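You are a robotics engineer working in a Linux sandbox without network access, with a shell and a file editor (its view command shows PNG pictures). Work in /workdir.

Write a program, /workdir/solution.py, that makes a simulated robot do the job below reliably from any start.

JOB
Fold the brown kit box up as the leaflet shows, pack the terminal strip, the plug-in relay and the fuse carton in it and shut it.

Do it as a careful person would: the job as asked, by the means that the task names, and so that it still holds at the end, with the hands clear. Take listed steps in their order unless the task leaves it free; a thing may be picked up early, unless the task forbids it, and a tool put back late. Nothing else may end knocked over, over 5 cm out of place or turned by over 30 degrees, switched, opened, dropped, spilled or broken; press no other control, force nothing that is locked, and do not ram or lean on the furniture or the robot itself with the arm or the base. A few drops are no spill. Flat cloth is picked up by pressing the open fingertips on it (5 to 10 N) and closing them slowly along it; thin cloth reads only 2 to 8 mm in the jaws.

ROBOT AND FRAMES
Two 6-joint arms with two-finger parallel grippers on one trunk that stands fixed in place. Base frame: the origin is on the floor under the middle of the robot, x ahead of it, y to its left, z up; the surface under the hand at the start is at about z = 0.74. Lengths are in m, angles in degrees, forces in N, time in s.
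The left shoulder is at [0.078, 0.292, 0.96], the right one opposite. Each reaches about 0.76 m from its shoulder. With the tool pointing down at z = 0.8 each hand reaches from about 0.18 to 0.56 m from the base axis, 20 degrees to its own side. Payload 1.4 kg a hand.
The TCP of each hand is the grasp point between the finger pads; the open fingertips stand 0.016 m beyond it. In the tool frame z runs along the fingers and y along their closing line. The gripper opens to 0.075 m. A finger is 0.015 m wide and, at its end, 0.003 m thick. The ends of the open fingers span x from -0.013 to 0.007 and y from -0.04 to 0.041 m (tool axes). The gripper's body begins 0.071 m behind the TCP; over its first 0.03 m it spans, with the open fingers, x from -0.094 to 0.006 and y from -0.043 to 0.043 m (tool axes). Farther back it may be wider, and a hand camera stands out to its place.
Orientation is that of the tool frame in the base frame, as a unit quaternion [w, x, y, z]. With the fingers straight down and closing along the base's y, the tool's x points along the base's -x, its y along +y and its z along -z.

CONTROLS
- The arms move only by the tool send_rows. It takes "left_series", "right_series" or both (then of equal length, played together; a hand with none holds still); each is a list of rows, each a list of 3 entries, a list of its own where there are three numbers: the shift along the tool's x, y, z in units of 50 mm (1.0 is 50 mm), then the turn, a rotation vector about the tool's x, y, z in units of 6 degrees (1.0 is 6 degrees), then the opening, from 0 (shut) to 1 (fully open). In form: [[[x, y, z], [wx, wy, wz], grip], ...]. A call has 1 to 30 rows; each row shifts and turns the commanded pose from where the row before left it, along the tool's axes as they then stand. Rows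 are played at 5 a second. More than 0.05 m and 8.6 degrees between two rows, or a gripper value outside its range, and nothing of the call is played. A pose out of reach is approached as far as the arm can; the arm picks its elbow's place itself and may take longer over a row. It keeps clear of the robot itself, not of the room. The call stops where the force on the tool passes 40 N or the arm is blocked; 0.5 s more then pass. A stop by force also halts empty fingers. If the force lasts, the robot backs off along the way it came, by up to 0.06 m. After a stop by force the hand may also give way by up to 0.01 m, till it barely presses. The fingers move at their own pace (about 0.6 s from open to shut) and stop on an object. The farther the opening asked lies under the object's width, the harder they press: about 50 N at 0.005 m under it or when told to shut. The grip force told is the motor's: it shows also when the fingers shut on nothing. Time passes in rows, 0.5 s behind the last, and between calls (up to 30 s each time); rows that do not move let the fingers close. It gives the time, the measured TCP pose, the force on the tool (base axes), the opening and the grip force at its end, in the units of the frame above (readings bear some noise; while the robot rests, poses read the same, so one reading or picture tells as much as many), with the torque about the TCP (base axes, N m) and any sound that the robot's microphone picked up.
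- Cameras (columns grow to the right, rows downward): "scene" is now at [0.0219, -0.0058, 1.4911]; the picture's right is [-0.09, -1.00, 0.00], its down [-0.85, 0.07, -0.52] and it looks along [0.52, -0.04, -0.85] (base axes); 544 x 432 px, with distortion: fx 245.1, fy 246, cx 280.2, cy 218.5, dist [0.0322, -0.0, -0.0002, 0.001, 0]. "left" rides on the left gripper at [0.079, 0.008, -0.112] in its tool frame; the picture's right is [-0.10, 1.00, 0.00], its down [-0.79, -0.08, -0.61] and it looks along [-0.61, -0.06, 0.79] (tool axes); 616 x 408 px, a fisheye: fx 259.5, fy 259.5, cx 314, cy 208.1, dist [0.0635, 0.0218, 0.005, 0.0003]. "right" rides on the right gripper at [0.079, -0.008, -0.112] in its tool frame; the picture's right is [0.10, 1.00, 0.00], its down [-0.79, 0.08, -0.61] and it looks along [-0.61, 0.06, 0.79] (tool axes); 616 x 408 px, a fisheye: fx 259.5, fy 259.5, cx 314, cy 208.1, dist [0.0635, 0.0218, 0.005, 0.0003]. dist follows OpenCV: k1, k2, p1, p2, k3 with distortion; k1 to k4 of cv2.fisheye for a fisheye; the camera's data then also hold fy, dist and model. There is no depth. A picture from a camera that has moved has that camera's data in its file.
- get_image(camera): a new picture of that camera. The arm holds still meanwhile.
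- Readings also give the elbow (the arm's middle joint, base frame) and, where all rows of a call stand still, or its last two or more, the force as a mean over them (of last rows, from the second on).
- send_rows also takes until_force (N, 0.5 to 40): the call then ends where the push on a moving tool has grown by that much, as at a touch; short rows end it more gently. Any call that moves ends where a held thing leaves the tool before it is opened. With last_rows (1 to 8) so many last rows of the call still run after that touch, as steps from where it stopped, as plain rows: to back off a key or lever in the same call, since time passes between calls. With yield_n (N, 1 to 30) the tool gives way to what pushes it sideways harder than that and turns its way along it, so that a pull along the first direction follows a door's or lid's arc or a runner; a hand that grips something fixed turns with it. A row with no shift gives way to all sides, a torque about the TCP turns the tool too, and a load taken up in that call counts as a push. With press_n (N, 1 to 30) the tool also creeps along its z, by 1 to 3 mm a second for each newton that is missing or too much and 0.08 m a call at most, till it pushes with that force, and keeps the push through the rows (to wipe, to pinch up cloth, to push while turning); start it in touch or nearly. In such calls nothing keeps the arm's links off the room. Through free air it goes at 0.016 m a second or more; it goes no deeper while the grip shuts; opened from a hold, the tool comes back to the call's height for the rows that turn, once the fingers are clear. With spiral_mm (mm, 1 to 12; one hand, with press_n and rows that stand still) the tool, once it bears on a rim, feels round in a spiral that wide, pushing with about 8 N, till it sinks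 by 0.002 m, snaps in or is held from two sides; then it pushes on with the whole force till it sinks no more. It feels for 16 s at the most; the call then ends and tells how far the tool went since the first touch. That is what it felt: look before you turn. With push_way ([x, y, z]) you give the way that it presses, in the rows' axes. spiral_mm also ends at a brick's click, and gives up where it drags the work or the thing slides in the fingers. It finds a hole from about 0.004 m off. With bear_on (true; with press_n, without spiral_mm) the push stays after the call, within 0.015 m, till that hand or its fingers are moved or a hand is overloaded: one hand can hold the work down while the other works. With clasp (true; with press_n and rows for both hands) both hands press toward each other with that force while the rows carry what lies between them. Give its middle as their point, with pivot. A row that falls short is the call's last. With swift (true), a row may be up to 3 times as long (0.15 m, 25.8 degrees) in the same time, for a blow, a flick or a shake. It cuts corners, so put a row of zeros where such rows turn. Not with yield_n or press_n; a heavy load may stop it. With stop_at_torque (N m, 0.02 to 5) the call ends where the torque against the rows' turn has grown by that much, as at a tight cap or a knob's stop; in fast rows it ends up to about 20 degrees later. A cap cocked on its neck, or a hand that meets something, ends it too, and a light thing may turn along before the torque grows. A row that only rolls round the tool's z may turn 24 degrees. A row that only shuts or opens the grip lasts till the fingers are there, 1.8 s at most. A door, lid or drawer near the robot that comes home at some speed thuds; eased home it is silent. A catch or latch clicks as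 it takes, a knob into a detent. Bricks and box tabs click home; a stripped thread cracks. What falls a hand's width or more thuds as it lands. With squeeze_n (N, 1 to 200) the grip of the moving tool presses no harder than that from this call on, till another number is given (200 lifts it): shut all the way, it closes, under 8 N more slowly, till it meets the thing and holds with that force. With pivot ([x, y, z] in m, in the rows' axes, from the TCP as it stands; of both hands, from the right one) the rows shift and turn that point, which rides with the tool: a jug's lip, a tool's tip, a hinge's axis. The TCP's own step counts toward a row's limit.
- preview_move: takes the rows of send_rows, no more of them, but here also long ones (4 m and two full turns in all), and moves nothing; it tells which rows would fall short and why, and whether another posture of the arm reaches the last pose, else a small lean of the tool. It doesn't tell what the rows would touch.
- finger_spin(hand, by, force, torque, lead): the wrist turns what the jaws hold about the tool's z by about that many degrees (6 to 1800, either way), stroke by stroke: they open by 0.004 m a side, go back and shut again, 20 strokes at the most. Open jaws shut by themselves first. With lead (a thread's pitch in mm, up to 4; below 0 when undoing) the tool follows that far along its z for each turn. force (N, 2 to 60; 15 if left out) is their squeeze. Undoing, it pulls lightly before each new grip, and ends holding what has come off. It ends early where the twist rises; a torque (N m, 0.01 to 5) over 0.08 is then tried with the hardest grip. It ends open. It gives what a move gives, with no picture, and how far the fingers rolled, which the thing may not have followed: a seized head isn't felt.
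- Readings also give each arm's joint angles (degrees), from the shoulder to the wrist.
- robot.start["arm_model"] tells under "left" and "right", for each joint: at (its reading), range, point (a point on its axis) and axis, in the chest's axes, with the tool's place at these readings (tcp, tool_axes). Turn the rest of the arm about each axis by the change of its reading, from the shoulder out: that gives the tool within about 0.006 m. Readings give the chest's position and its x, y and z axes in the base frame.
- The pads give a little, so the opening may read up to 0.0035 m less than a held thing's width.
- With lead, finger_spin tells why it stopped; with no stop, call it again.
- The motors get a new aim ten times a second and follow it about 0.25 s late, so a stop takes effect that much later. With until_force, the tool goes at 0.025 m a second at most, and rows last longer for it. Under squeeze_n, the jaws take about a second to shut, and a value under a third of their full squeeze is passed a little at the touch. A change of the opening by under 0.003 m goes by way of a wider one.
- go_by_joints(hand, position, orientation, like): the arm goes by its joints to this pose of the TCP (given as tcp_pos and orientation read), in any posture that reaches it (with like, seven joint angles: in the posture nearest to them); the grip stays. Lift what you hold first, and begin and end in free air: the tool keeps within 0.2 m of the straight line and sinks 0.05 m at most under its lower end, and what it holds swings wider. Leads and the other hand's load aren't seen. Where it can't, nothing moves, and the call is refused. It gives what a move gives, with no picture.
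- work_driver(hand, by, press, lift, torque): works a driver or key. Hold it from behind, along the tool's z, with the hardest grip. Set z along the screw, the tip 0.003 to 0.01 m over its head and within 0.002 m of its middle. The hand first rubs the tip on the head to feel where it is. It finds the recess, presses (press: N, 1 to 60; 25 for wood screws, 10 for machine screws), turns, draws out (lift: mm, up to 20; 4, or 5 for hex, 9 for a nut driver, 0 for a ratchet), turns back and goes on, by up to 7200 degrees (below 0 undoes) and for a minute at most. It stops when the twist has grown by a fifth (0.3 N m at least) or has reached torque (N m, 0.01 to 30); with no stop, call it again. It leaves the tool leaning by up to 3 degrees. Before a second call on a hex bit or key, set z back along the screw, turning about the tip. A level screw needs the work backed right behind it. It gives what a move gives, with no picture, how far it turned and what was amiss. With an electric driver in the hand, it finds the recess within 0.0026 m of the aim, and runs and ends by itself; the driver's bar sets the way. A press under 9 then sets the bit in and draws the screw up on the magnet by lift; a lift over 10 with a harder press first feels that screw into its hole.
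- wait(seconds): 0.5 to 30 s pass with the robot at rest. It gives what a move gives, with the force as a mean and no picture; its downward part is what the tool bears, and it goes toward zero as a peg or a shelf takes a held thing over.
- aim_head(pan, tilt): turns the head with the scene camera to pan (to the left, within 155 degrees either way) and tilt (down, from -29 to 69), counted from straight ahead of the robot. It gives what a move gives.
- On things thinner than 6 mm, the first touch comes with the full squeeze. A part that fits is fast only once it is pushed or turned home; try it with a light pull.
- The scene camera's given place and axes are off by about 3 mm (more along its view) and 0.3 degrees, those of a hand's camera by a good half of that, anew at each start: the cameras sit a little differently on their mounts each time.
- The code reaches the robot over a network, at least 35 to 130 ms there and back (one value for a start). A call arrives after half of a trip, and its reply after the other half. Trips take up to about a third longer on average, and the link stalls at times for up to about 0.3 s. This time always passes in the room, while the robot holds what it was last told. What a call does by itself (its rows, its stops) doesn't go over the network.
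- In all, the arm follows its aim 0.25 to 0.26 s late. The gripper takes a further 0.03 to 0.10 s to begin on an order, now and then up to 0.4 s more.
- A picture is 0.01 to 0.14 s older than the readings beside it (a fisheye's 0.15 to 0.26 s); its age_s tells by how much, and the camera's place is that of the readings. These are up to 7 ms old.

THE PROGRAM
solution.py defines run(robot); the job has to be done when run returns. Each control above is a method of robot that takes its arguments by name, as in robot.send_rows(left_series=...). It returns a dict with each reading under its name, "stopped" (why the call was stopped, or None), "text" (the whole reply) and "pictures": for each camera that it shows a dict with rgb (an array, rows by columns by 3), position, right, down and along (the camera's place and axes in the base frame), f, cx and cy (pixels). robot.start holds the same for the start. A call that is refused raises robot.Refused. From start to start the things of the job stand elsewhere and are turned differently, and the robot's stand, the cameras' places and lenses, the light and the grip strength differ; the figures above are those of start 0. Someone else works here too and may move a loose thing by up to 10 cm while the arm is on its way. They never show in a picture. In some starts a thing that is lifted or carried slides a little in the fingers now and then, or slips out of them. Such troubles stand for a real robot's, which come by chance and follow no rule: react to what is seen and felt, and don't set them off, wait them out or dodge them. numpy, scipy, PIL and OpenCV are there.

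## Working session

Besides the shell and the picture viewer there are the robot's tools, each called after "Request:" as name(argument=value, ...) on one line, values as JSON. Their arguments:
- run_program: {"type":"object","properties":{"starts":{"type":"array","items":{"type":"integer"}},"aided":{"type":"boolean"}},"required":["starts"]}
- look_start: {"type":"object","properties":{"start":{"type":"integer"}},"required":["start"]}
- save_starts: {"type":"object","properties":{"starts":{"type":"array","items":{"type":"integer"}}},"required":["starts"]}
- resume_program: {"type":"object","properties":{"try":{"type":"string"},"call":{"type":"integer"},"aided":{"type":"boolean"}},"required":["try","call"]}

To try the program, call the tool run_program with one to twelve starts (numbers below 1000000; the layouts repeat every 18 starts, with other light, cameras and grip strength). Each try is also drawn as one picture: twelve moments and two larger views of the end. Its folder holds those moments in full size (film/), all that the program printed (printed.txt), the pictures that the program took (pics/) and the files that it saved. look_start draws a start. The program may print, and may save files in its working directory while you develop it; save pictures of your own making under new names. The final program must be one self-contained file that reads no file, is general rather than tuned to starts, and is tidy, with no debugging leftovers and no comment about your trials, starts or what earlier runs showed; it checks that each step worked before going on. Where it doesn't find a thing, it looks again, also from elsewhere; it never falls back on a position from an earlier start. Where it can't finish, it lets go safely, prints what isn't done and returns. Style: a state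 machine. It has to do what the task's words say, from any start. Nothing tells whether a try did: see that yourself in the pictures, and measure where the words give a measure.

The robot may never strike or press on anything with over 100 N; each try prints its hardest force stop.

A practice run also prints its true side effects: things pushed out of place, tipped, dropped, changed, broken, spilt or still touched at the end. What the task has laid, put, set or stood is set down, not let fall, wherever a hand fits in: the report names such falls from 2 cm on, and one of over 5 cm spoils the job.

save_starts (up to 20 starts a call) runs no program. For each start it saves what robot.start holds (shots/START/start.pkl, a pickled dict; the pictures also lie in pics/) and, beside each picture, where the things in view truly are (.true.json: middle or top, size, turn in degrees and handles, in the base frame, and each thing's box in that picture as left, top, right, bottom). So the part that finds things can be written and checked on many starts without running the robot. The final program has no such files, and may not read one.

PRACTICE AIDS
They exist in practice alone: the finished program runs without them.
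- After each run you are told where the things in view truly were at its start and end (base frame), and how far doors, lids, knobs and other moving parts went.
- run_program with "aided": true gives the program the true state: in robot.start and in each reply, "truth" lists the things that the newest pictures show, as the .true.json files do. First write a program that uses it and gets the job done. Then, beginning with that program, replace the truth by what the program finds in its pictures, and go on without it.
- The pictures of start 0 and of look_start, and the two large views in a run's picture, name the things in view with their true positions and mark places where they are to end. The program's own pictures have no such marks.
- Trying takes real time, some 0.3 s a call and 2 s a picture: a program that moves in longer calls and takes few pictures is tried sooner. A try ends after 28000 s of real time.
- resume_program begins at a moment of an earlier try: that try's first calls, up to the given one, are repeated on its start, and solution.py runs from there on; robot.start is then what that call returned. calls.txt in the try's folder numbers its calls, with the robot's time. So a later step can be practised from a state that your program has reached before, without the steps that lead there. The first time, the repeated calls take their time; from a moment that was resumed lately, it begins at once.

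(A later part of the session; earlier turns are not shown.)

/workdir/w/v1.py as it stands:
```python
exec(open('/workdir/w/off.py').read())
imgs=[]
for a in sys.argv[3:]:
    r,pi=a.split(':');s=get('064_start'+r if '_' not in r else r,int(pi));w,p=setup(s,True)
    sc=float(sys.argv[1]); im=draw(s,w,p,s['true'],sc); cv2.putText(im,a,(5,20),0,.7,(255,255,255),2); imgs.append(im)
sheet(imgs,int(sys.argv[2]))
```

```bash
cd /workdir; for s in 55 56 58 60 61 66; do echo == $s; sed -n '/== .* front/,/== .* lid_cre/p' runs/072_start$s/log.txt | grep -v "look\|level\|find_again" | cut -c1-150; done; grep -h "level" runs/072_start*/log.txt | awk '{printf "%s%s ", $2,$3} END {print ""}'; for s in 57 60 66 69 62 65; do echo == $s; grep -B5 -A3 "Setback.*not where" runs/072_start$s/log.txt | cut -c1-150; done
```

```text
== 55
== #356 t627 r981 front
> #356 t627 r981 prise left  49 0 33
  #373 p60 gauge l 0.94 box [372.8  54.2 179.3] top 9
> #373 t651 r1032 prise left  49 9 33
  #388 p63 gauge l 0.89 box [372.4  54.7 179.3] top 13
> #388 t684 r1088 raise_front
  #426 p67 gauge l 0.85 box [371.2  52.8 178.8] front 48 top 22 inner 4
> #426 t770 r1216 roll_front
> #448 t810 r1270 lock_front 
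   !! call 451 heard click, click
  #460 p71 gauge l 0.78 box [374.4  55.9 178.8] front 92 top 72 inner 97
== #461 t841 r1321 lid_creases
== 56
== #402 t744 r1184 front
> #402 t744 r1184 prise left  49 0 33
  #415 p70 gauge l 0.81 box [376.2  53.4 180.2] top 10
> #415 t765 r1239 prise left  49 10 33
  #428 p73 gauge l 0.86 box [375.9  54.1 180.2] top 16
> #428 t796 r1289 raise_front
  #459 p77 gauge l 0.71 box [376.5  52.5 180. ] front 50 top 20 inner 4
> #459 t881 r1447 roll_front
> #475 t919 r1496 lock_front 
   !! call 482 heard click, click
  #491 p81 gauge l 0.72 box [378.3  54.8 179.9] front 91 top 78 inner 92 be- 94
== #492 t961 r1563 lid_creases
== 58
== #393 t714 r1085 front
> #393 t714 r1085 prise right  49 0 33
  #407 p66 gauge r 0.97 box [369.7 -55.9   3. ] top 12
> #407 t736 r1123 prise right  49 11 33
  #421 p69 gauge r 0.94 box [369.9 -57.2   2.9] front 2 top 16 inner -4
> #421 t766 r1174 raise_front
  #454 p73 gauge r 0.86 box [370.  -58.5   2.8] front 51 inner 3
> #454 t850 r1306 roll_front
> #476 t892 r1362 lock_front 
   !! call 479 heard click, click
  #488 p77 gauge r 0.57 box [372.3 -59.5   3.1] front 92 top 74 inner 92
== #489 t927 r1419 lid_creases
== 60
== #354 t669 r1049 front
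> #354 t669 r1049 prise left  49 0 33
  #367 p65 gauge l 0.80 box [378.3  54.3 178.9] top 9
> #367 t689 r1102 prise left  49 10 33
  #383 p68 gauge l 0.83 box [377.3  54.1 179. ] top 16
> #383 t722 r1150 raise_front
  #412 p72 gauge l 0.68 box [378.   54.4 179. ] front 52 top 19 inner 4
> #412 t801 r1271 roll_front
> #436 t839 r1326 lock_front 
   !! call 443 heard click, click
  #452 p76 gauge l 0.60 box [382.   55.3 178.5] front 93 top 76 inner 99
== #453 t883 r1408 lid_creases
== 61
== #383 t715 r1130 front
> #383 t715 r1130 prise left  49 0 33
  #402 p63 gauge l 0.88 box [377.9  52.3 179.1] top 10
> #402 t743 r1177 prise left  49 10 33
  #420 p66 gauge l 0.87 box [377.9  53.  179.4] top 12
> #420 t775 r1240 raise_front
   !! call 438 stopped stopped in row 6 (left hand): the held thing left the tool; the commanded pose is now the measured one
  #456 p70 gauge l 0.85 box [379.1  51.  179.4] front 49 top 21 inner 4
> #456 t864 r1385 roll_front
   !! call 479 stopped stopped in row 5 (left hand): the held thing left the tool; the commanded pose is now the measured one
> #480 t908 r1447 lock_front 
   !! call 483 heard click, click
  #494 p74 gauge l 0.69 box [381.1  52.3 179. ] front 92 top 74 inner 94
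== #495 t943 r1501 lid_creases
== 66
== #436 t756 r1152 front
> #436 t756 r1152 prise left  49 0 33
  #449 p71 gauge l 0.97 box [376.1  50.9 175.8] top 9
> #449 t776 r1198 prise left  49 8 33
  #462 p74 gauge l 0.89 box [376.4  51.2 175.9] top 13 inner 0
> #462 t805 r1241 raise_front
   !! call 475 stopped stopped in row 5 (left hand): the held thing left the tool; the commanded pose is now the measured one
  #493 p78 gauge l 0.77 box [377.3  49.7 175.9] front 50 top 20 inner 3
> #493 t885 r1372 roll_front
   !! call 511 stopped stopped in row 5 (left hand): the held thing left the tool; the commanded pose is now the measured one
   !! call 512 stopped stopped in row 2 (left hand): the held thing left the tool; the commanded pose is now the measured one
> #513 t923 r1427 lock_front 
   !! call 516 heard click, click
  #527 p82 gauge l 0.77 box [380.5  51.5 175.6] front 93 top 76 inner 102 be- 89
== #528 t955 r1472 lid_creases
l-0.5 r-4.4 l-0.9 r-2.7 l0.1 r-0.9 l-0.8 r-1.5 l-2.6 r-2.3 l-1.1 r-1.1 l-0.8 r-1.1 l0.1 r-0.1 l-0.8 r2.1 l-1.0 r1.2 l-1.1 r0.8 l-0.4 r0.6 l-0.2 r0.4 l-0.6 r-0.3 l0.6 r-0.1 l-1.5 r-1.3 l-0.5 r-0.7 l-0.8 r-0.5 l0.0 r1.0 l-2.1 r2.2 l-1.4 r1.7 l0.5 r0.7 l0.2 r-0.0 l-2.1 r2.2 l-1.1 r0.9 l-0.6 r0.1 l-4.4 r-1.3 l-1.2 r0.2 l-0.3 r0.1 l-0.4 r-0.2 l-0.2 r-0.3 l0.9 r0.3 l0.3 r-0.0 l-0.2 r0.5 l-2.6 r-1.6 l-1.4 r0.3 l-0.9 r-1.1 l0.1 r0.4 l-5.8 r-0.2 l-3.7 r-1.7 l-2.5 r-1.7 l-2.3 r-1.3 l-1.9 r0.1 l-1.5 r-0.0 l0.6 r-0.5 l0.7 r0.2 l-0.7 r-0.3 l-0.6 r-0.8 l0.0 r-0.3 l-0.3 r-0.0 l-1.0 r-3.5 l-0.4 r-2.0 l0.0 r-1.4 l0.9 r-0.9 l0.3 r-0.1 
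== 57
  #118 p17 find_again r 0.93 box [353.9 104.1 147.3] 
  #120 p18 look l 0.87 box [353.4 101.3 147.5] 
  level l -0.8 mount [ 0.9 -0.4  0.3]
  level r 2.1 mount [ 1.   0.2 -1.2]
  #128 p19 find_again l 0.14 box [336.3  44.5 184.8] 
Setback while raising the sides: the box is not where it was
  #138 p20 track scene 1.00 box [ 358.8   51.4 -186.4] 
  #141 p21 gauge l 1.00 box [ 358.4   50.7 -186.6] 
== #141 t200 r272 sides
--
  #144 p22 find_again r 1.00 box [ 361.6   53.1 -186.5] 
  #150 p23 look l 1.00 box [ 359.8   52.5 -186.3] 
  level l -1.0 mount [ 0.8 -0.4  0.8]
  level r 1.2 mount [ 1.   0.3 -1.8]
  #158 p24 find_again l 0.28 box [323.4  59.  182.5] 
Setback while raising the sides: the box is not where it was
  #169 p25 track scene 1.00 box [ 354.3   50.4 -185.1] 
  #172 p26 gauge l 1.00 box [ 354.2   50.  -185.3] 
== #172 t252 r333 sides
--
  #968 p149 sight fuse carton fit 0.92 [375.6  49.6] 87
== #970 t1750 r2498 shut
> #970 t1750 r2498 swing_over 1
  #978 p150 look l 0.63 box [420.9  53.6 175.6] 
  #997 p152 gauge l 0.23 box [419.5  55.8 175.3] back 90 lid 49
Setback while shutting the lid: the box is not where it was
  #1007 p153 track scene 0.81 box [426.4  73.9 173.3] back 47 lid 28
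  #1013 p155 gauge l 0.86 box [425.3  73.9 172.5] 
== #1013 t1829 r2609 shut
== 60
  #58 p11 find_again r 1.00 box [381.7 143.5 148.5] 
  #60 p12 look l 0.96 box [381.2 142.8 148.4] 
  level l -2.1 mount [-0.   0.2  1. ]
  level r 2.2 mount [ 0.6  1.1 -1.1]
  #68 p13 find_again l 0.19 box [328.5  46.1 182.7] 
Setback while raising the sides: the box is not where it was
  #79 p14 track scene 0.99 box [ 346.7   56.8 -189.6] 
  #82 p15 gauge l 1.00 box [ 346.5   57.4 -189.7] 
== #82 t131 r194 sides
== 66
  #121 p17 find_again r 1.00 box [302.2 -10.1 156.5] 
  #124 p18 look l 1.00 box [304.9 -10.1 156.1] 
  level l -5.8 mount [-0.7 -0.3  3. ]
  level r -0.2 mount [ 0.6 -0.1  0.2]
  #132 p19 find_again l 0.07 box [345.3  65.8 188.6] 
Setback while raising the sides: the box is not where it was
  #143 p20 track scene 1.00 box [ 335.4   46.  -195.4] 
  #146 p21 gauge l 1.00 box [ 341.5   45.6 -195.7] 
== #146 t204 r278 sides
== 69
  #111 p17 find_again r 1.00 box [404.2  41.4 213.9] 
  #114 p18 look l 0.99 box [403.7  41.6 213.9] 
  level l -1.0 mount [-0.3  0.5  0.5]
  level r -3.5 mount [-0.4  0.1  1.8]
  #123 p19 find_again l 0.14 box [323.1  44.7 171. ] 
Setback while raising the sides: the box is not where it was
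  #133 p20 track scene 0.94 box [324.9  53.6 192.9] 
  #136 p21 gauge l 0.89 box [326.8  53.  192.8] 
== #136 t207 r294 sides
== 62
  #772 p134 look l 0.87 box [402.3  47.  180.4] 
  #791 p136 gauge l 0.92 box [404.   49.9 180. ] back 7
> #791 t1422 r2200 tilt_tray
  #795 p137 look r 0.79 box [403.3  49.5 180.1] 
  #801 p138 look l 0.25 box [401.8  49.7 180.4] 
Setback while raising the back wall: the box is not where it was
  #812 p139 track scene 0.91 box [ 402.8   47.  -180. ] 
  #818 p141 gauge l 0.90 box [ 403.1   49.1 -179.9] 
== #818 t1473 r2261 back_wall
== 65
  #773 p121 look l 0.89 box [411.4  58.3 177.3] 
  #792 p123 gauge l 0.94 box [411.   59.  177.3] back 6
> #792 t1452 r2212 tilt_tray
  #796 p124 look r 0.79 box [410.6  58.7 177.5] 
  #809 p125 look l 0.27 box [409.2  59.4 177.7] 
Setback while raising the back wall: the box is not where it was
  #820 p126 track scene 0.94 box [410.   56.3 177.7] 
  #826 p128 gauge l 0.91 box [410.2  58.2 177.2] 
== #826 t1510 r2284 back_wall
```

View /workdir/runs/072_start67/film.png

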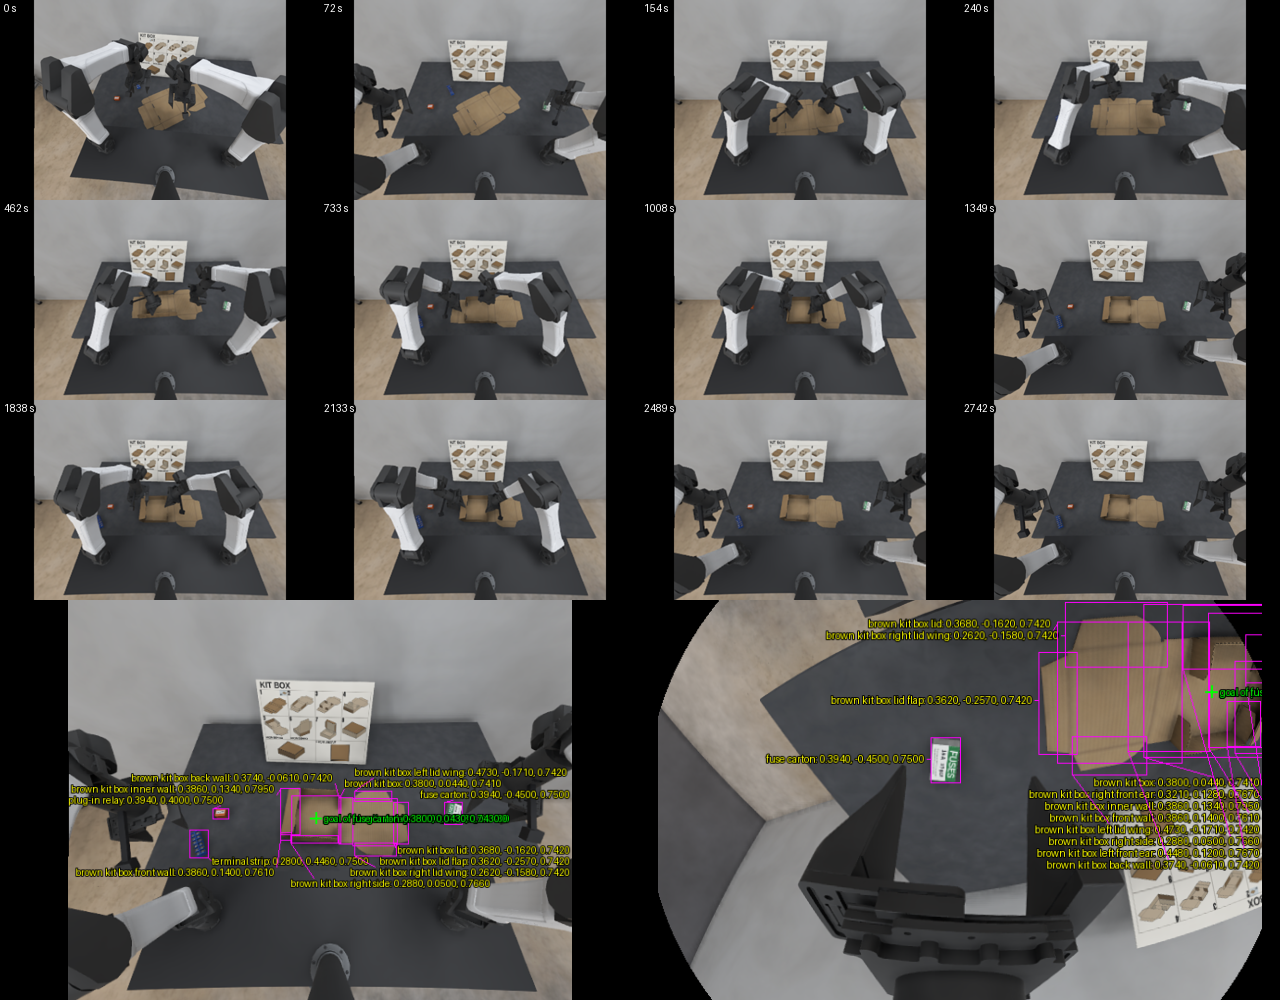

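```bash
cd /workdir; python3 w/calls.py 072_start67 476 560 | cut -c1-200 | grep -v "^#\(49\|50[0-5]\)" ; echo; python3 w/calls.py 072_start55 418 456 | cut -c1-200 | tail -26; echo; python3 w/calls.py 072_start63 60 84 q | cut -c1-200
```

```text
#476 __init_<hold_fl r [20,60,11] off[0,0,-1] g0/41 F[-0,1,1]   
#477 __init_<hold_fl r [22,62,0] off[2,2,-5] g0/40 F[-2,-2,14]   
#478 take_ed<raise_f l [14,-184,41] off[-0,0,0] g49/0 F[-2,1,-2]   
#481 take_ed<raise_f l [15,-184,4] off[1,0,-1] g49/0 F[-1,-1,1]   
#482 take_ed<raise_f l [15,-177,0] off[1,-1,-0] g35/0 F[-1,-1,6]   
#483 brace<raise_f r [21,62,0] off[1,2,-4] g0/40 F[0,0,14]   
#484 raise_f<front l [14,-145,49] off[-0,7,1] g4/7 F[-0,1,0]   stopped in row 9 (left hand): the held thing left 
#485 raise_f<front   stopped in row 2 (left hand): the held thing left 
#486 raise_f<front   stopped in row 2 (left hand): the held thing left 
#487 raise_f<front   stopped in row 2 (left hand): the held thing left 
#488 raise_f<front   stopped in row 2 (left hand): the held thing left 
#489 raise_f<front   stopped in row 2 (left hand): the held thing left 
#506 raise_f<front   stopped in row 2 (left hand): the held thing left 
#507 raise_f<front   stopped in row 2 (left hand): the held thing left 
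#508 raise_f<front   
#509 brace<raise_f r [13,58,0] off[-7,-1,-4] g0/41 F[-1,-2,13]   
#510 raise_f<front l [15,-96,84] off[1,5,2] g2/52 F[4,-4,1]   
#511 brace<raise_f r [13,58,1] off[-8,-2,-4] g0/41 F[-1,-1,12]   
#512 raise_f<front l [16,-62,92] off[2,6,8] g2/53 F[3,-5,4]   
#513 wait<raise_f l [16,-59,92] off[2,9,8] g2/53 F[2,-3,5] r [13,58,1] off[-7,-2,-4] g0/41 F[-0,-1,13]   
#514 brace<raise_f r [13,59,-0] off[-7,-1,-5] g0/40 F[-1,-1,15]   
#515 raise_f<front l [14,-115,77] off[0,9,3] g2/53 F[-1,2,-1]   
#516 raise_f<front l [17,-121,74] off[3,2,-0] g40/0 F[0,0,1]   
#517 raise_f<front l [13,-119,115] off[-1,2,1] g40/0 F[-0,-0,-1]   
#518 lift<raise_f r [19,60,94] off[-1,1,-1] g0/41 F[0,-1,-1]   
#521 anchor<travel   
#522 anchor<travel   
#523 travel<visit l [-1,-140,125] off[-1,-0,0] g0/41 F[0,-0,-0]   
#526 __init_<hold_fl r [19,59,94] off[-1,-1,2] g0/41 F[-2,-2,-1]   
#527 settle<look r [19,60,94] off[-1,0,2] g0/40 F[2,1,1]   
#528 settle<look r [19,60,92] off[-1,0,-0] g0/41 F[3,1,-0]   
#529 settle<look r [21,59,92] off[1,-1,-0] g0/41 F[-2,0,-0]   
#530 settle<look r [21,61,93] off[1,1,1] g0/41 F[-2,-1,-2]   
#533 __init_<hold_fl r [21,60,12] off[1,0,0] g0/40 F[0,1,0]   
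#534 __init_<hold_fl r [22,63,-0] off[2,3,-5] g0/40 F[0,-2,14]   
#535 roll_fr<front l [10,-157,55] off[-2,-0,-2] g50/0 F[-2,-2,0]   
#536 settle<look l [12,-157,55] off[0,0,-2] g50/0 F[-1,-0,-1]   
#537 settle<look l [13,-157,58] off[1,-0,1] g50/0 F[-2,-0,-2]   
#540 brace<roll_fr r [22,63,0] off[3,2,-4] g0/40 F[2,0,14]   
#541 roll_fr<front l [13,-129,75] off[1,1,-0] g50/0 F[-2,-2,-2]   
#542 roll_fr<front l [13,-75,86] off[1,-0,-0] g50/0 F[-2,-2,3]   
#543 roll_fr<front l [12,-43,56] off[0,3,1] g43/1 F[1,0,4]   
#544 roll_fr<front l [10,-45,29] off[-2,3,-7] g36/0 F[2,-1,3]   
#545 roll_fr<front l [9,-56,20] off[-3,2,-1] g25/9 F[2,-2,4]   
#546 lock_fr<roll_fr l [9,-63,20] off[-3,6,0] g18/20 F[-1,-1,3]   
#547 lock_fr<roll_fr l [8,-70,21] off[-4,4,2] g10/25 F[-2,4,1]   
#548 lock_fr<roll_fr l [10,-68,17] off[-2,8,-3] g14/29 F[-0,-6,12]   
#549 lock_fr<roll_fr l [8,-70,18] off[-4,4,-1] g10/27 F[-1,6,0]   
#550 lock_fr<roll_fr l [9,-68,14] off[-3,7,-5] g15/27 F[-1,-4,10]   
#551 lock_fr<roll_fr l [9,-70,16] off[-3,4,-3] g10/26 F[-3,5,-1]   
#552 lock_fr<roll_fr l [9,-68,12] off[-3,7,-8] g15/29 F[4,-7,8]   
#553 lock_fr<roll_fr l [10,-67,16] off[-2,8,-3] g22/1 F[-2,4,-3]   
#554 lock_fr<roll_fr l [9,-53,22] off[-3,9,3] g37/1 F[-3,4,-0]   
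#555 lock_fr<roll_fr l [10,-61,102] off[-2,1,2] g75/0 F[0,0,-0]   
#556 lift<roll_fr r [21,60,95] off[1,-0,1] g0/40 F[-0,-0,-2]   
#559 travel<visit l [2,-143,126] off[2,-3,1] g15/0 F[1,1,0]   

#424 travel<visit l [1,-140,124] off[1,-0,-1] g0/40 F[-0,-0,-1]   
#427 __init_<hold_fl r [19,60,92] off[-1,0,0] g0/39 F[-1,0,-1]   
#428 settle<look r [22,60,91] off[2,0,-1] g0/39 F[0,-1,0]   
#429 settle<look r [18,59,93] off[-2,-1,1] g0/39 F[1,1,-0]   
#430 settle<look r [20,58,93] off[-0,-2,1] g0/39 F[0,-0,-0]   
#431 settle<look r [21,60,92] off[1,0,0] g0/40 F[-2,-1,-1]   
#434 __init_<hold_fl r [22,62,10] off[2,2,-2] g0/39 F[-0,-1,1]   
#435 settle<__init_ r [21,60,11] off[1,0,-1] g0/39 F[0,-0,-0]   
#436 settle<__init_ r [19,59,13] off[-1,-1,1] g0/40 F[0,-0,-0]   
#437 settle<__init_ r [20,59,12] off[-0,-1,1] g0/39 F[-1,-0,-1]   
#438 __init_<hold_fl r [24,63,-1] off[4,3,-6] g0/39 F[-1,-2,12]   
#439 roll_fr<front l [12,-143,73] off[-0,0,1] g50/0 F[2,-0,1]   
#440 settle<look l [12,-143,72] off[0,0,-0] g50/0 F[2,1,1]   
#443 brace<roll_fr r [24,62,-1] off[4,3,-6] g0/39 F[0,1,12]   
#444 roll_fr<front l [10,-112,84] off[-2,1,1] g50/0 F[-3,-2,-1]   
#445 roll_fr<front l [11,-74,86] off[-1,0,0] g50/0 F[-2,-2,1]   
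#446 roll_fr<front l [11,-49,54] off[-1,-3,-2] g43/0 F[-0,-2,4]   
#447 roll_fr<front l [13,-49,26] off[1,-1,-9] g37/1 F[1,0,3]   
#448 roll_fr<front l [13,-61,19] off[1,-3,-2] g26/5 F[2,-2,6]   
#449 lock_fr<roll_fr l [13,-63,21] off[1,6,1] g24/22 F[2,-3,5]   
#450 lock_fr<roll_fr l [12,-74,22] off[-0,0,3] g10/22 F[-1,1,5]   
#451 lock_fr<roll_fr l [14,-72,17] off[2,4,-3] g15/28 F[2,-5,12]  click, click 
#452 lock_fr<roll_fr l [13,-74,18] off[1,0,-1] g22/0 F[-2,2,-1]   
#453 lock_fr<roll_fr l [12,-62,18] off[0,-0,-1] g36/0 F[-2,1,0]   
#454 lock_fr<roll_fr l [11,-62,99] off[-1,-0,-1] g36/0 F[1,-0,-1]   
#455 lift<roll_fr r [20,60,95] off[-0,1,-0] g0/39 F[1,1,-2]   

#60 settle<sight l [-268,-92,107] off[1,-3,-2] g75/0 F[-0,0,-2] q[18,50,59,54,88,-1] dq[-0.1,-0.1,0.6,-0.1,0.0,-0.0] c[-0.1,-1.0,-0.1,0.1,0.2,0.2]   
#63 travel<take l [-282,-65,73] off[2,-4,-5] g75/0 F[2,-2,-0] q[20,58,52,64,105,103] dq[-0.1,-0.1,1.3,-0.5,-0.2,-0.4] c[0.2,0.4,0.5,0.1,0.2,0.2]   
#64 settle<sight l [-283,-62,79] off[1,-1,0] g75/0 F[-2,4,0] q[20,58,51,65,105,103] dq[-0.1,0.0,-0.2,0.5,-0.2,-0.1] c[0.3,0.5,-0.1,0.3,0.3,0.4]   
#65 settle<sight l [-284,-61,78] off[-0,-0,-1] g75/0 F[-0,-1,-0] q[20,58,51,64,105,103] dq[-0.0,0.1,-0.1,-0.1,0.0,-0.1] c[0.3,0.5,0.1,-0.5,0.4,0.4]   
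#68 travel<take l [-325,-29,82] off[1,2,1] g75/0 F[-0,1,0] q[20,58,54,48,106,101] dq[0.0,-0.0,-0.1,-0.2,-0.4,-0.1] c[-0.1,0.5,0.1,-0.5,0.4,-0.3]   
#69 settle<sight l [-323,-34,76] off[2,-3,-5] g75/0 F[1,-2,-0] q[20,58,56,48,107,101] dq[0.0,0.0,1.0,-0.4,0.1,-0.0] c[-0.1,0.5,0.2,0.1,0.6,-0.3]   
#70 settle<sight l [-323,-33,79] off[2,-2,-2] g75/0 F[2,-4,1] q[20,58,55,49,106,101] dq[-0.0,0.0,0.1,0.5,-0.3,-0.0] c[-0.1,0.5,-0.1,0.3,-0.5,-0.2]   
#71 settle<sight l [-324,-33,80] off[1,-1,-1] g75/0 F[2,-2,0] q[20,57,55,48,107,101] dq[-0.1,-0.1,0.3,0.1,-0.1,-0.1] c[-0.1,0.5,-0.1,-0.4,0.5,-0.2]   
#72 settle<sight l [-325,-33,80] off[0,-2,-1] g75/0 F[2,-3,-0] q[20,58,55,48,107,102] dq[-0.1,-0.1,0.2,0.1,0.1,0.2] c[-0.1,0.5,-0.3,-0.4,0.5,0.4]   
#75 travel<take l [-353,-38,47] off[-0,2,2] g56/0 F[-3,5,0] q[17,62,54,38,80,-79] dq[0.2,0.2,-0.8,0.3,0.3,0.3] c[-0.1,-1.0,0.1,-0.4,-0.3,-0.2]   
#76 settle<take l [-353,-40,47] off[-0,-0,1] g56/0 F[-3,4,-1] q[17,62,55,37,80,-79] dq[0.1,-0.2,0.3,-0.2,0.2,0.0] c[-0.2,-1.1,0.5,-0.6,-0.5,-0.3]   
#77 travel<take l [-360,-27,20] off[-1,-0,1] g56/0 F[3,-4,-0] q[18,69,48,38,80,-79] dq[-0.1,0.1,-0.3,0.1,0.0,-0.1] c[0.3,0.5,-0.3,0.1,0.5,0.4]   
#78 take<clear l [-361,-27,21] off[-2,1,2] g0/12 F[-4,3,-1] q[18,69,48,38,81,-78] dq[0.1,-0.2,-0.0,-0.3,0.5,0.2] c[0.3,-1.1,0.5,-0.6,0.5,0.4]   
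#79 take<clear l [-357,-28,17] off[2,-1,-2] g56/0 F[-1,1,0] q[18,69,48,38,80,-78] dq[0.1,-0.1,0.5,0.0,-0.0,-0.0] c[0.3,0.5,0.5,0.1,-0.5,-0.3]   
#80 travel<take l [-349,-55,85] off[-4,1,4] g75/0 F[-4,4,-0] q[16,54,62,38,80,-80] dq[-0.2,-0.4,0.3,-0.9,-0.1,-0.2] c[-0.2,-1.1,0.5,0.1,-0.5,-0.3]   
#81 settle<sight l [-344,-56,82] off[1,0,1] g75/0 F[3,-2,-0] q[17,54,61,39,80,-79] dq[0.1,0.0,-0.4,0.6,0.0,0.1] c[0.3,0.5,-0.3,0.5,-0.4,0.4]   
#82 settle<sight l [-346,-57,81] off[-0,-1,-0] g75/0 F[2,-2,1] q[16,55,61,39,80,-79] dq[-0.2,0.3,-0.6,0.6,-0.3,0.0] c[-0.1,0.5,0.4,-0.6,-0.5,0.4]   
```

```bash
cd /workdir; for s in 55 56 57 58 60 61 62 65 66 69; do echo == $s; sed -n '/== .* back_wall/,/== .* pack/p' runs/072_start$s/log.txt | grep -v "level\|find_again\|==" | cut -c1-100 | sed 's/box \[[^]]*\]//' | awk '{$1=$1};1' | tr '\n' '|' | cut -c1-620; echo; done; python3 w/v1.py 0.8 3 072_start67:81 072_start67:82 072_start67:83 072_start67:85 072_start67:86 072_start67:87 2>&1 | tail -3
```

```text
== 55
> #664 t1199 r1846 tilt_tray|#672 p108 look r 0.69|#682 p109 look l 0.80|#698 p111 gauge l 0.91 back 10|> #698 t1254 r1916 scoop|#703 p112 look l 0.64|#710 p113 look r 0.82|#726 p115 gauge l 0.82 back 40 lid 6|

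== 56
> #707 t1349 r2111 tilt_tray|#714 p121 look r 0.80|#725 p122 look l 0.90|#740 p124 gauge l 0.94 back 10|> #740 t1407 r2191 scoop|#746 p125 look l 0.63|#753 p126 look r 0.92|#767 p128 gauge l 0.87 back 40 lid 6|

== 57
> #792 t1455 r2120 tilt_tray|#799 p130 look r 0.74|#810 p131 look l 0.79|#825 p133 gauge l 0.90 back 9|> #825 t1512 r2195 scoop|#830 p134 look l 0.61|#837 p135 look r 0.87|#853 p137 gauge l 0.82 back 36 lid 16|

== 58
> #712 t1326 r1978 tilt_tray|#717 p117 look l 0.83|#726 p118 look r 0.82|#742 p120 gauge r 0.92 back 7|> #742 t1378 r2051 scoop|#746 p121 look r 0.63|#757 p122 look l 0.88|#771 p124 gauge r 0.89 back 38 lid 6|

== 60
> #664 t1265 r1964 tilt_tray|#669 p116 look r 0.77|#679 p117 look l 0.85|#695 p119 gauge l 0.93 back 8|> #695 t1319 r2036 scoop|#700 p120 look l 0.60|#705 p121 look r 0.86|#718 p123 gauge l 0.86 back 40 lid 6|

== 61
> #711 t1329 r2051 tilt_tray|#716 p111 look r 0.76|#723 p112 look l 0.89|#742 p114 gauge l 0.83 back 10|> #742 t1382 r2127 scoop|#748 p115 look l 0.66|#757 p116 look r 0.94|#770 p118 gauge l 0.82 back 36 lid 8|

== 62
> #760 t1369 r2126 tilt_tray|#765 p133 look r 0.85|#772 p134 look l 0.87|#791 p136 gauge l 0.92 back 7|> #791 t1422 r2200 tilt_tray|#795 p137 look r 0.79|#801 p138 look l 0.25|Setback while raising the back wall: the box is not where it was|#812 p139 track scene 0.91|#818 p141 gauge l 0.90|> #818 t1473 r2261 scoop|#823 p142 look l 0.63|#828 p143 look r 0.88|#841 p145 gauge l 0.86 back 40 lid 8|

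== 65
> #757 t1395 r2136 tilt_tray|#762 p120 look r 0.78|#773 p121 look l 0.89|#792 p123 gauge l 0.94 back 6|> #792 t1452 r2212 tilt_tray|#796 p124 look r 0.79|#809 p125 look l 0.27|Setback while raising the back wall: the box is not where it was|#820 p126 track scene 0.94|#826 p128 gauge l 0.91|> #826 t1510 r2284 scoop|#831 p129 look l 0.57|#839 p130 look r 0.93 back 8 w+ 94|#856 p132 gauge l 0.89 back 40 lid 8|

== 66
> #773 t1385 r2069 tilt_tray|#779 p126 look r 0.80|#789 p127 look l 0.73|#806 p129 gauge l 0.91 back 10|> #806 t1439 r2140 scoop|#810 p130 look l 0.63|#819 p131 look r 0.83|#835 p133 gauge l 0.87 back 36 lid 16|

== 69
> #758 t1428 r2164 tilt_tray|#762 p127 look r 0.69|#773 p128 look l 0.88|#789 p130 gauge l 0.81 back 10|> #789 t1484 r2243 scoop|#794 p131 look l 0.65|#802 p132 look r 0.90|#816 p134 gauge l 0.80 back 40 lid 8|
```

```bash
cd /workdir; ls; wc -l src/*; cat mk.sh; cat src/rig.py
```

```text
ex
mk.sh
old
pics
runs
shots
solution.py
src
start0
w
   247 src/bench.py
    49 src/camera.py
   237 src/close.py
   194 src/dev.py
   117 src/find.py
   313 src/fold.py
    83 src/geom.py
    16 src/head.py
   116 src/job.py
    71 src/kin.py
   112 src/model.py
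   233 src/pack.py
   225 src/rig.py
   110 src/track0.py
   144 src/world.py
  2267 total
#!/bin/bash
# ./mk.sh final | ./mk.sh ex/x.py [RUN CALL]
cd /workdir; (cd src; cat head.py geom.py kin.py model.py camera.py track0.py world.py find.py rig.py bench.py fold.py pack.py close.py job.py) > solution.py
[ "$1" != final ] && cat src/dev.py $1 >> solution.py
if [ -n "$2" ]; then python3 - "$2" "$3" <<'Q'
import sys,glob,pickle,base64,zlib,os
d=sorted(glob.glob('runs/'+sys.argv[1]+'*'))[-1];C=pickle.load(open(d+'/checks.pkl','rb'));c=C[int(sys.argv[2])]
open('solution.py','a').write('\nRESUME=%r\n'%(base64.b64encode(zlib.compress(pickle.dumps((c,C['table'],C['start'])))).decode()))
print('resume',os.path.basename(d),'call',sys.argv[2],pickle.loads(c)['state'])
Q
fi
python3 -c "import ast;ast.parse(open('solution.py').read())"
# ---------------------------------------------------------------- moving the arms

STIFFNESS = np.radians([80, 80, 80, 10, 10, 10])  # N m a degree, for each joint
NO_LOAD = np.zeros(6)
MOST_GIVE = 76.0  # a command that leads the tool by much more counts as a blocked arm
PATIENCE = 2700.0  # seconds after which the job is given up
TIP = FINGER_REACH * Z
HAND_BALLS = np.array([(-37, 0, -62, 76), (90, 0, -120, 28), (-44, 0, -166, 40)])  # middles and radii, in the tool frame


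class Setback(Exception):
    """A step did not go as planned."""


def attempts(count, trouble):
    """Rounds for a loop that is left as soon as its step has worked."""
    yield from range(count)
    raise Setback(trouble)


def load_at(force, tip=TIP):
    """A force (base axes) that the hand exerts at a point of the tool."""
    return np.r_[force, tip]


def row_count(start, end):
    step = inverse(start) @ end
    return int(1 + max(np.linalg.norm(step[:3, 3]) / 49, np.linalg.norm(rotvec(step[:3, :3])) / 8.5))


def rows_between(start, end, gap, count):
    steps = [inverse(blend(start, end, i / count)) @ blend(start, end, (i + 1) / count) for i in range(count)]
    return [[(step[:3, 3] / 50).tolist(), (rotvec(step[:3, :3]) / 6).tolist(), float(np.clip(gap / FULL_GAP, 0, 1))] for step in steps]


class Arm:
    """What has been asked of one arm, and how far its joints trail their command either way."""

    def __init__(self, pose):
        self.command, self.aim, self.gap, self.load = pose, pose, FULL_GAP, NO_LOAD
        self.jaws, self.way, self.adrift = FULL_GAP, np.zeros(6), False
        self.drag = np.array([0.35, 0.65, 0.5, 0.5, 0.45, 0.42]) * [[1], [1]]


class Rig:
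    """The robot, driven in true poses of the base frame, with the joints' give and friction allowed for.
    A path is a list of keys, and a key is a pose, a gap and a load."""

    def __init__(self, robot):
        self.robot, self.reply = robot, robot.start
        self.world = World(robot.start)
        self.arms = {hand: Arm(read_pose(robot.start, hand)) for hand in HANDS}
        self.clicks = 0

    def tool(self, hand):
        return self.world.tool(hand, self.reply)

    def gap(self, hand):
        return 1000 * self.reply[hand + "_finger_gap"]

    def joints(self, hand):
        return self.world.chains[hand].solve(read_pose(self.reply, hand))[0]

    def joints_for(self, hand, pose, load=NO_LOAD):
        """The joint readings at which the tool truly has this pose."""
        return self.world.chains[hand].reach(pose, self.world.offset(hand), load[3:])

    def ease(self, hand, pose):
        """The least room that a pose leaves: to a joint's limit, to the stretched arm and to the trunk."""
        q, room = self.world.chains[hand].solve(pose, self.world.offset(hand))
        balls = apply(pose, HAND_BALLS[:, :3])
        trunk = np.hypot(np.maximum(balls[:, 0] - TRUNK_FRONT, 0), np.maximum(balls[:, 2] - TRUNK_TOP, 0)) - HAND_BALLS[:, 3]
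        return min(room, q[2] - 35, trunk.min() / 2)

    def commands(self, hand, path):
        """The commanded poses and openings that take a hand along a path."""
        arm, chain = self.arms[hand], self.world.chains[hand]
        commands, last = [], self.joints(hand)
        for pose, gap, load in path:
            q = self.joints_for(hand, pose, load)
            moves = abs(q - last) > 0.08
            arm.way, last = np.where(moves, np.sign(q - last), arm.way), np.where(moves, q, last)
            points, axes, tool = chain.links(q)
            give = np.cross(axes, apply(tool, load[3:]) - points) @ load[:3] / 1000 / STIFFNESS
            give /= max(1, np.linalg.norm(chain.links(q + give)[2][:3, 3] - tool[:3, 3]) / MOST_GIVE)
            q = np.clip(q + give + np.where(arm.way > 0, arm.drag[0], -arm.drag[1]), *(chain.limits + [0.5, -0.5]).T)
            # The gripper opens on its way to a change of under 3 mm, so none is asked of it.
            gap = path[-1][1] if abs(gap - path[-1][1]) <= 3.2 else gap
            arm.jaws = gap if abs(gap - arm.jaws) > 3.2 or gap in (0, FULL_GAP) else arm.jaws
            commands.append((chain.links(q)[2], arm.jaws))
        arm.aim, arm.gap, arm.load = path[-1]
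        return commands

    def note(self, reply):
        self.reply = reply
        self.clicks += str(reply.get("heard")).count("click")

    def astray(self, hand, path):
        """Whether a hand that should have met nothing on its path is far from its command."""
        off = np.linalg.norm((read_pose(self.reply, hand) - self.arms[hand].command)[:3, 3])
        return off > 40 and not any(load[:3].any() for _, _, load in path)

    def anchor(self):
        """A stop leaves the arms' commands known only to some degrees. Set them anew, once the hands are in free air."""
        if any(arm.load[:3].any() for arm in self.arms.values()):
            return
        for hand, arm in self.arms.items():
            if arm.adrift and self.tool(hand)[2, 3] > TABLE_Z + 95:
                arm.adrift, (x, y, z, w) = False, Rotation.from_matrix(arm.command[:3, :3]).as_quat()
                with suppress(self.robot.Refused):
                    self.note(self.robot.go_by_joints(hand=hand, position=(arm.command[:3, 3] / 1000).tolist(), orientation=[w, x, y, z],
                                                      like=list(self.reply[hand + "_joint angles"])))

    def play(self, paths, rest=0, carrying=False, **options):
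        """Move hands along their paths together. Card that shifts in the jaws ends a call, which is then taken up again."""
        self.anchor()
        commands = {hand: self.commands(hand, path) for hand, path in paths.items()}
        count, done = max(map(len, commands.values())) + rest, 0
        while done < count:
            series, reached = {hand + "_series": [] for hand in commands}, []
            while done < count and len(reached) < 26:
                goals = {hand: commands[hand][min(done, len(commands[hand]) - 1)] for hand in commands}
                parts = max(row_count(self.arms[hand].command, goals[hand][0]) for hand in commands)
                for hand, (pose, gap) in goals.items():
                    series[hand + "_series"] += rows_between(self.arms[hand].command, pose, gap, parts)
                    self.arms[hand].command = pose
                done += 1
                reached += [done] * parts
            self.note(self.robot.send_rows(**series, **options))
            stop = self.reply["stopped"]
            if stop or "out of reach" in self.reply["text"] or any(self.astray(hand, paths[hand]) for hand in paths):
                # A stop takes the command of either arm back to where that arm is, so a hand that holds has to press anew.
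                for hand in HANDS if stop else paths:
                    commands.setdefault(hand, [(self.arms[hand].command, self.arms[hand].jaws)])
                    self.arms[hand].command, self.arms[hand].adrift = read_pose(self.reply, hand), True
                row = re.search(r"row (\d+).*held thing left", stop or "")
                if carrying or not row:
                    for hand in commands:
                        self.arms[hand].aim, self.arms[hand].load = self.tool(hand), NO_LOAD
                    raise Setback(stop or "a pose is out of reach")
                done = min(reached[min(int(row[1]), len(reached)) - 1], count - 1)

    def route(self, hand, poses, gap, pace=40.0):
        """A path through free air: the fingertips go straight, and the wrist turns within its limits."""
        chain, last, path = self.world.chains[hand], self.arms[hand].aim, []
        for pose in poses:
            q0, q1, a, b = chain.solve(last)[0], chain.solve(pose)[0], apply(last, TIP), apply(pose, TIP)
            count = int(1 + max(np.linalg.norm(b - a) / pace, abs(q1 - q0)[4:].max() / 7, np.linalg.norm(pose[:3, 2] - last[:3, 2]) / 0.1))
            for s in np.arange(1, count + 1) / count:
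                R = chain.links(q0 + s * (q1 - q0))[2][:3, :3]
                path.append((frame(R, a + s * (b - a) - R @ TIP), gap, NO_LOAD))
            last = pose
        return path

    def travel(self, hand, *poses, gap=None, pace=40.0, **options):
        self.play({hand: self.route(hand, poses, self.arms[hand].gap if gap is None else gap, pace)}, **options)

    def vantage(self, hand, place, distance, twist=0):
        """A pose that points at a place on the table from a distance, and leans toward the shoulder as far as the reach asks."""
        toward = self.world.chains[hand].column[:2] - place
        facing = turn(Z, np.degrees(np.arctan2(toward[1], toward[0])))
        turns = [facing @ pointing((lean, 0), heading(twist)) for lean in range(0, 61, 6)]
        return max((frame(R, [*place, TABLE_Z] - R @ (TIP + distance * Z)) for R in turns), key=lambda pose: min(self.ease(hand, pose), 12))

    def retire(self, *hands):
        """Take hands up and aside, out of the head camera's view."""
        paths = {}
        for hand in hands:
            aim, rest = self.arms[hand].aim, self.vantage(hand, np.array([290, 400 * self.world.chains[hand].side]), 240)
            raised = blend(aim, shifted(aim, (rest[2, 3] - aim[2, 3]) * Z), 0.5)
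            if np.linalg.norm(aim - rest) > 1:
                paths[hand] = self.route(hand, [raised, rest] if self.ease(hand, raised) > 5 else [rest], FULL_GAP, 45)
        if paths:
            self.play(paths)

    def withdraw(self):
        """Stop pressing, let go, and draw both hands back along their fingers and away."""
        for stage in range(4):
            for hand in HANDS:
                tool, gap = self.tool(hand), min(self.gap(hand) + 25, FULL_GAP) if stage == 0 and self.gap(hand) > 1.5 else self.gap(hand)
                self.arms[hand].aim = tool
                try:
                    if stage == 0:
                        self.play({hand: [(tool, gap, NO_LOAD)]}, rest=3, squeeze_n=50)
                    elif stage == 3:
                        self.retire(hand)
                    elif tool[2, 3] < TABLE_Z + 200:
                        self.travel(hand, shifted(tool, 70 * (Z if stage == 2 else -tool[:3, 2])), gap=gap, pace=15)
                except (Setback, self.robot.Refused) as trouble:
                    print(f"The {hand} hand is hindered: {trouble}")

    def miss(self, hand):
        """How far the fingertips are from their aim."""
        return apply(self.arms[hand].aim, TIP) - apply(self.tool(hand), TIP)

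    def settle(self, hand, **options):
        """In free air, work off what friction leaves between the tool and its aim, and learn that friction."""
        arm = self.arms[hand]
        for _ in range(4):
            if np.linalg.norm(self.miss(hand)) < 1.2:
                break
            short = (self.joints_for(hand, arm.aim, arm.load) - self.joints(hand)) * arm.way
            if abs(short).max() < 3:
                arm.drag = np.clip(arm.drag + 0.5 * short * [arm.way > 0, arm.way < 0], 0.1, 1.6)
            self.play({hand: [(arm.aim, arm.gap, arm.load)]}, rest=1, **options)

    def wait(self, seconds):
        self.note(self.robot.wait(seconds=seconds))

    def overdue(self):
        return self.reply["time"] > PATIENCE

    def picture(self, camera):
        """A new picture, taken at rest, with the arms in it marked."""
        if self.overdue():
            raise Setback("the time is up")
        self.wait(0.5)
        picture = Picture(self.robot.get_image(camera=camera)["pictures"][camera])
        self.world.hide_arms(camera, picture, self.reply)
        return picture

    def top_view(self, camera, picture, *grid):
        return TopView(picture, self.world.eye(camera, picture, self.reply), *grid)
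```

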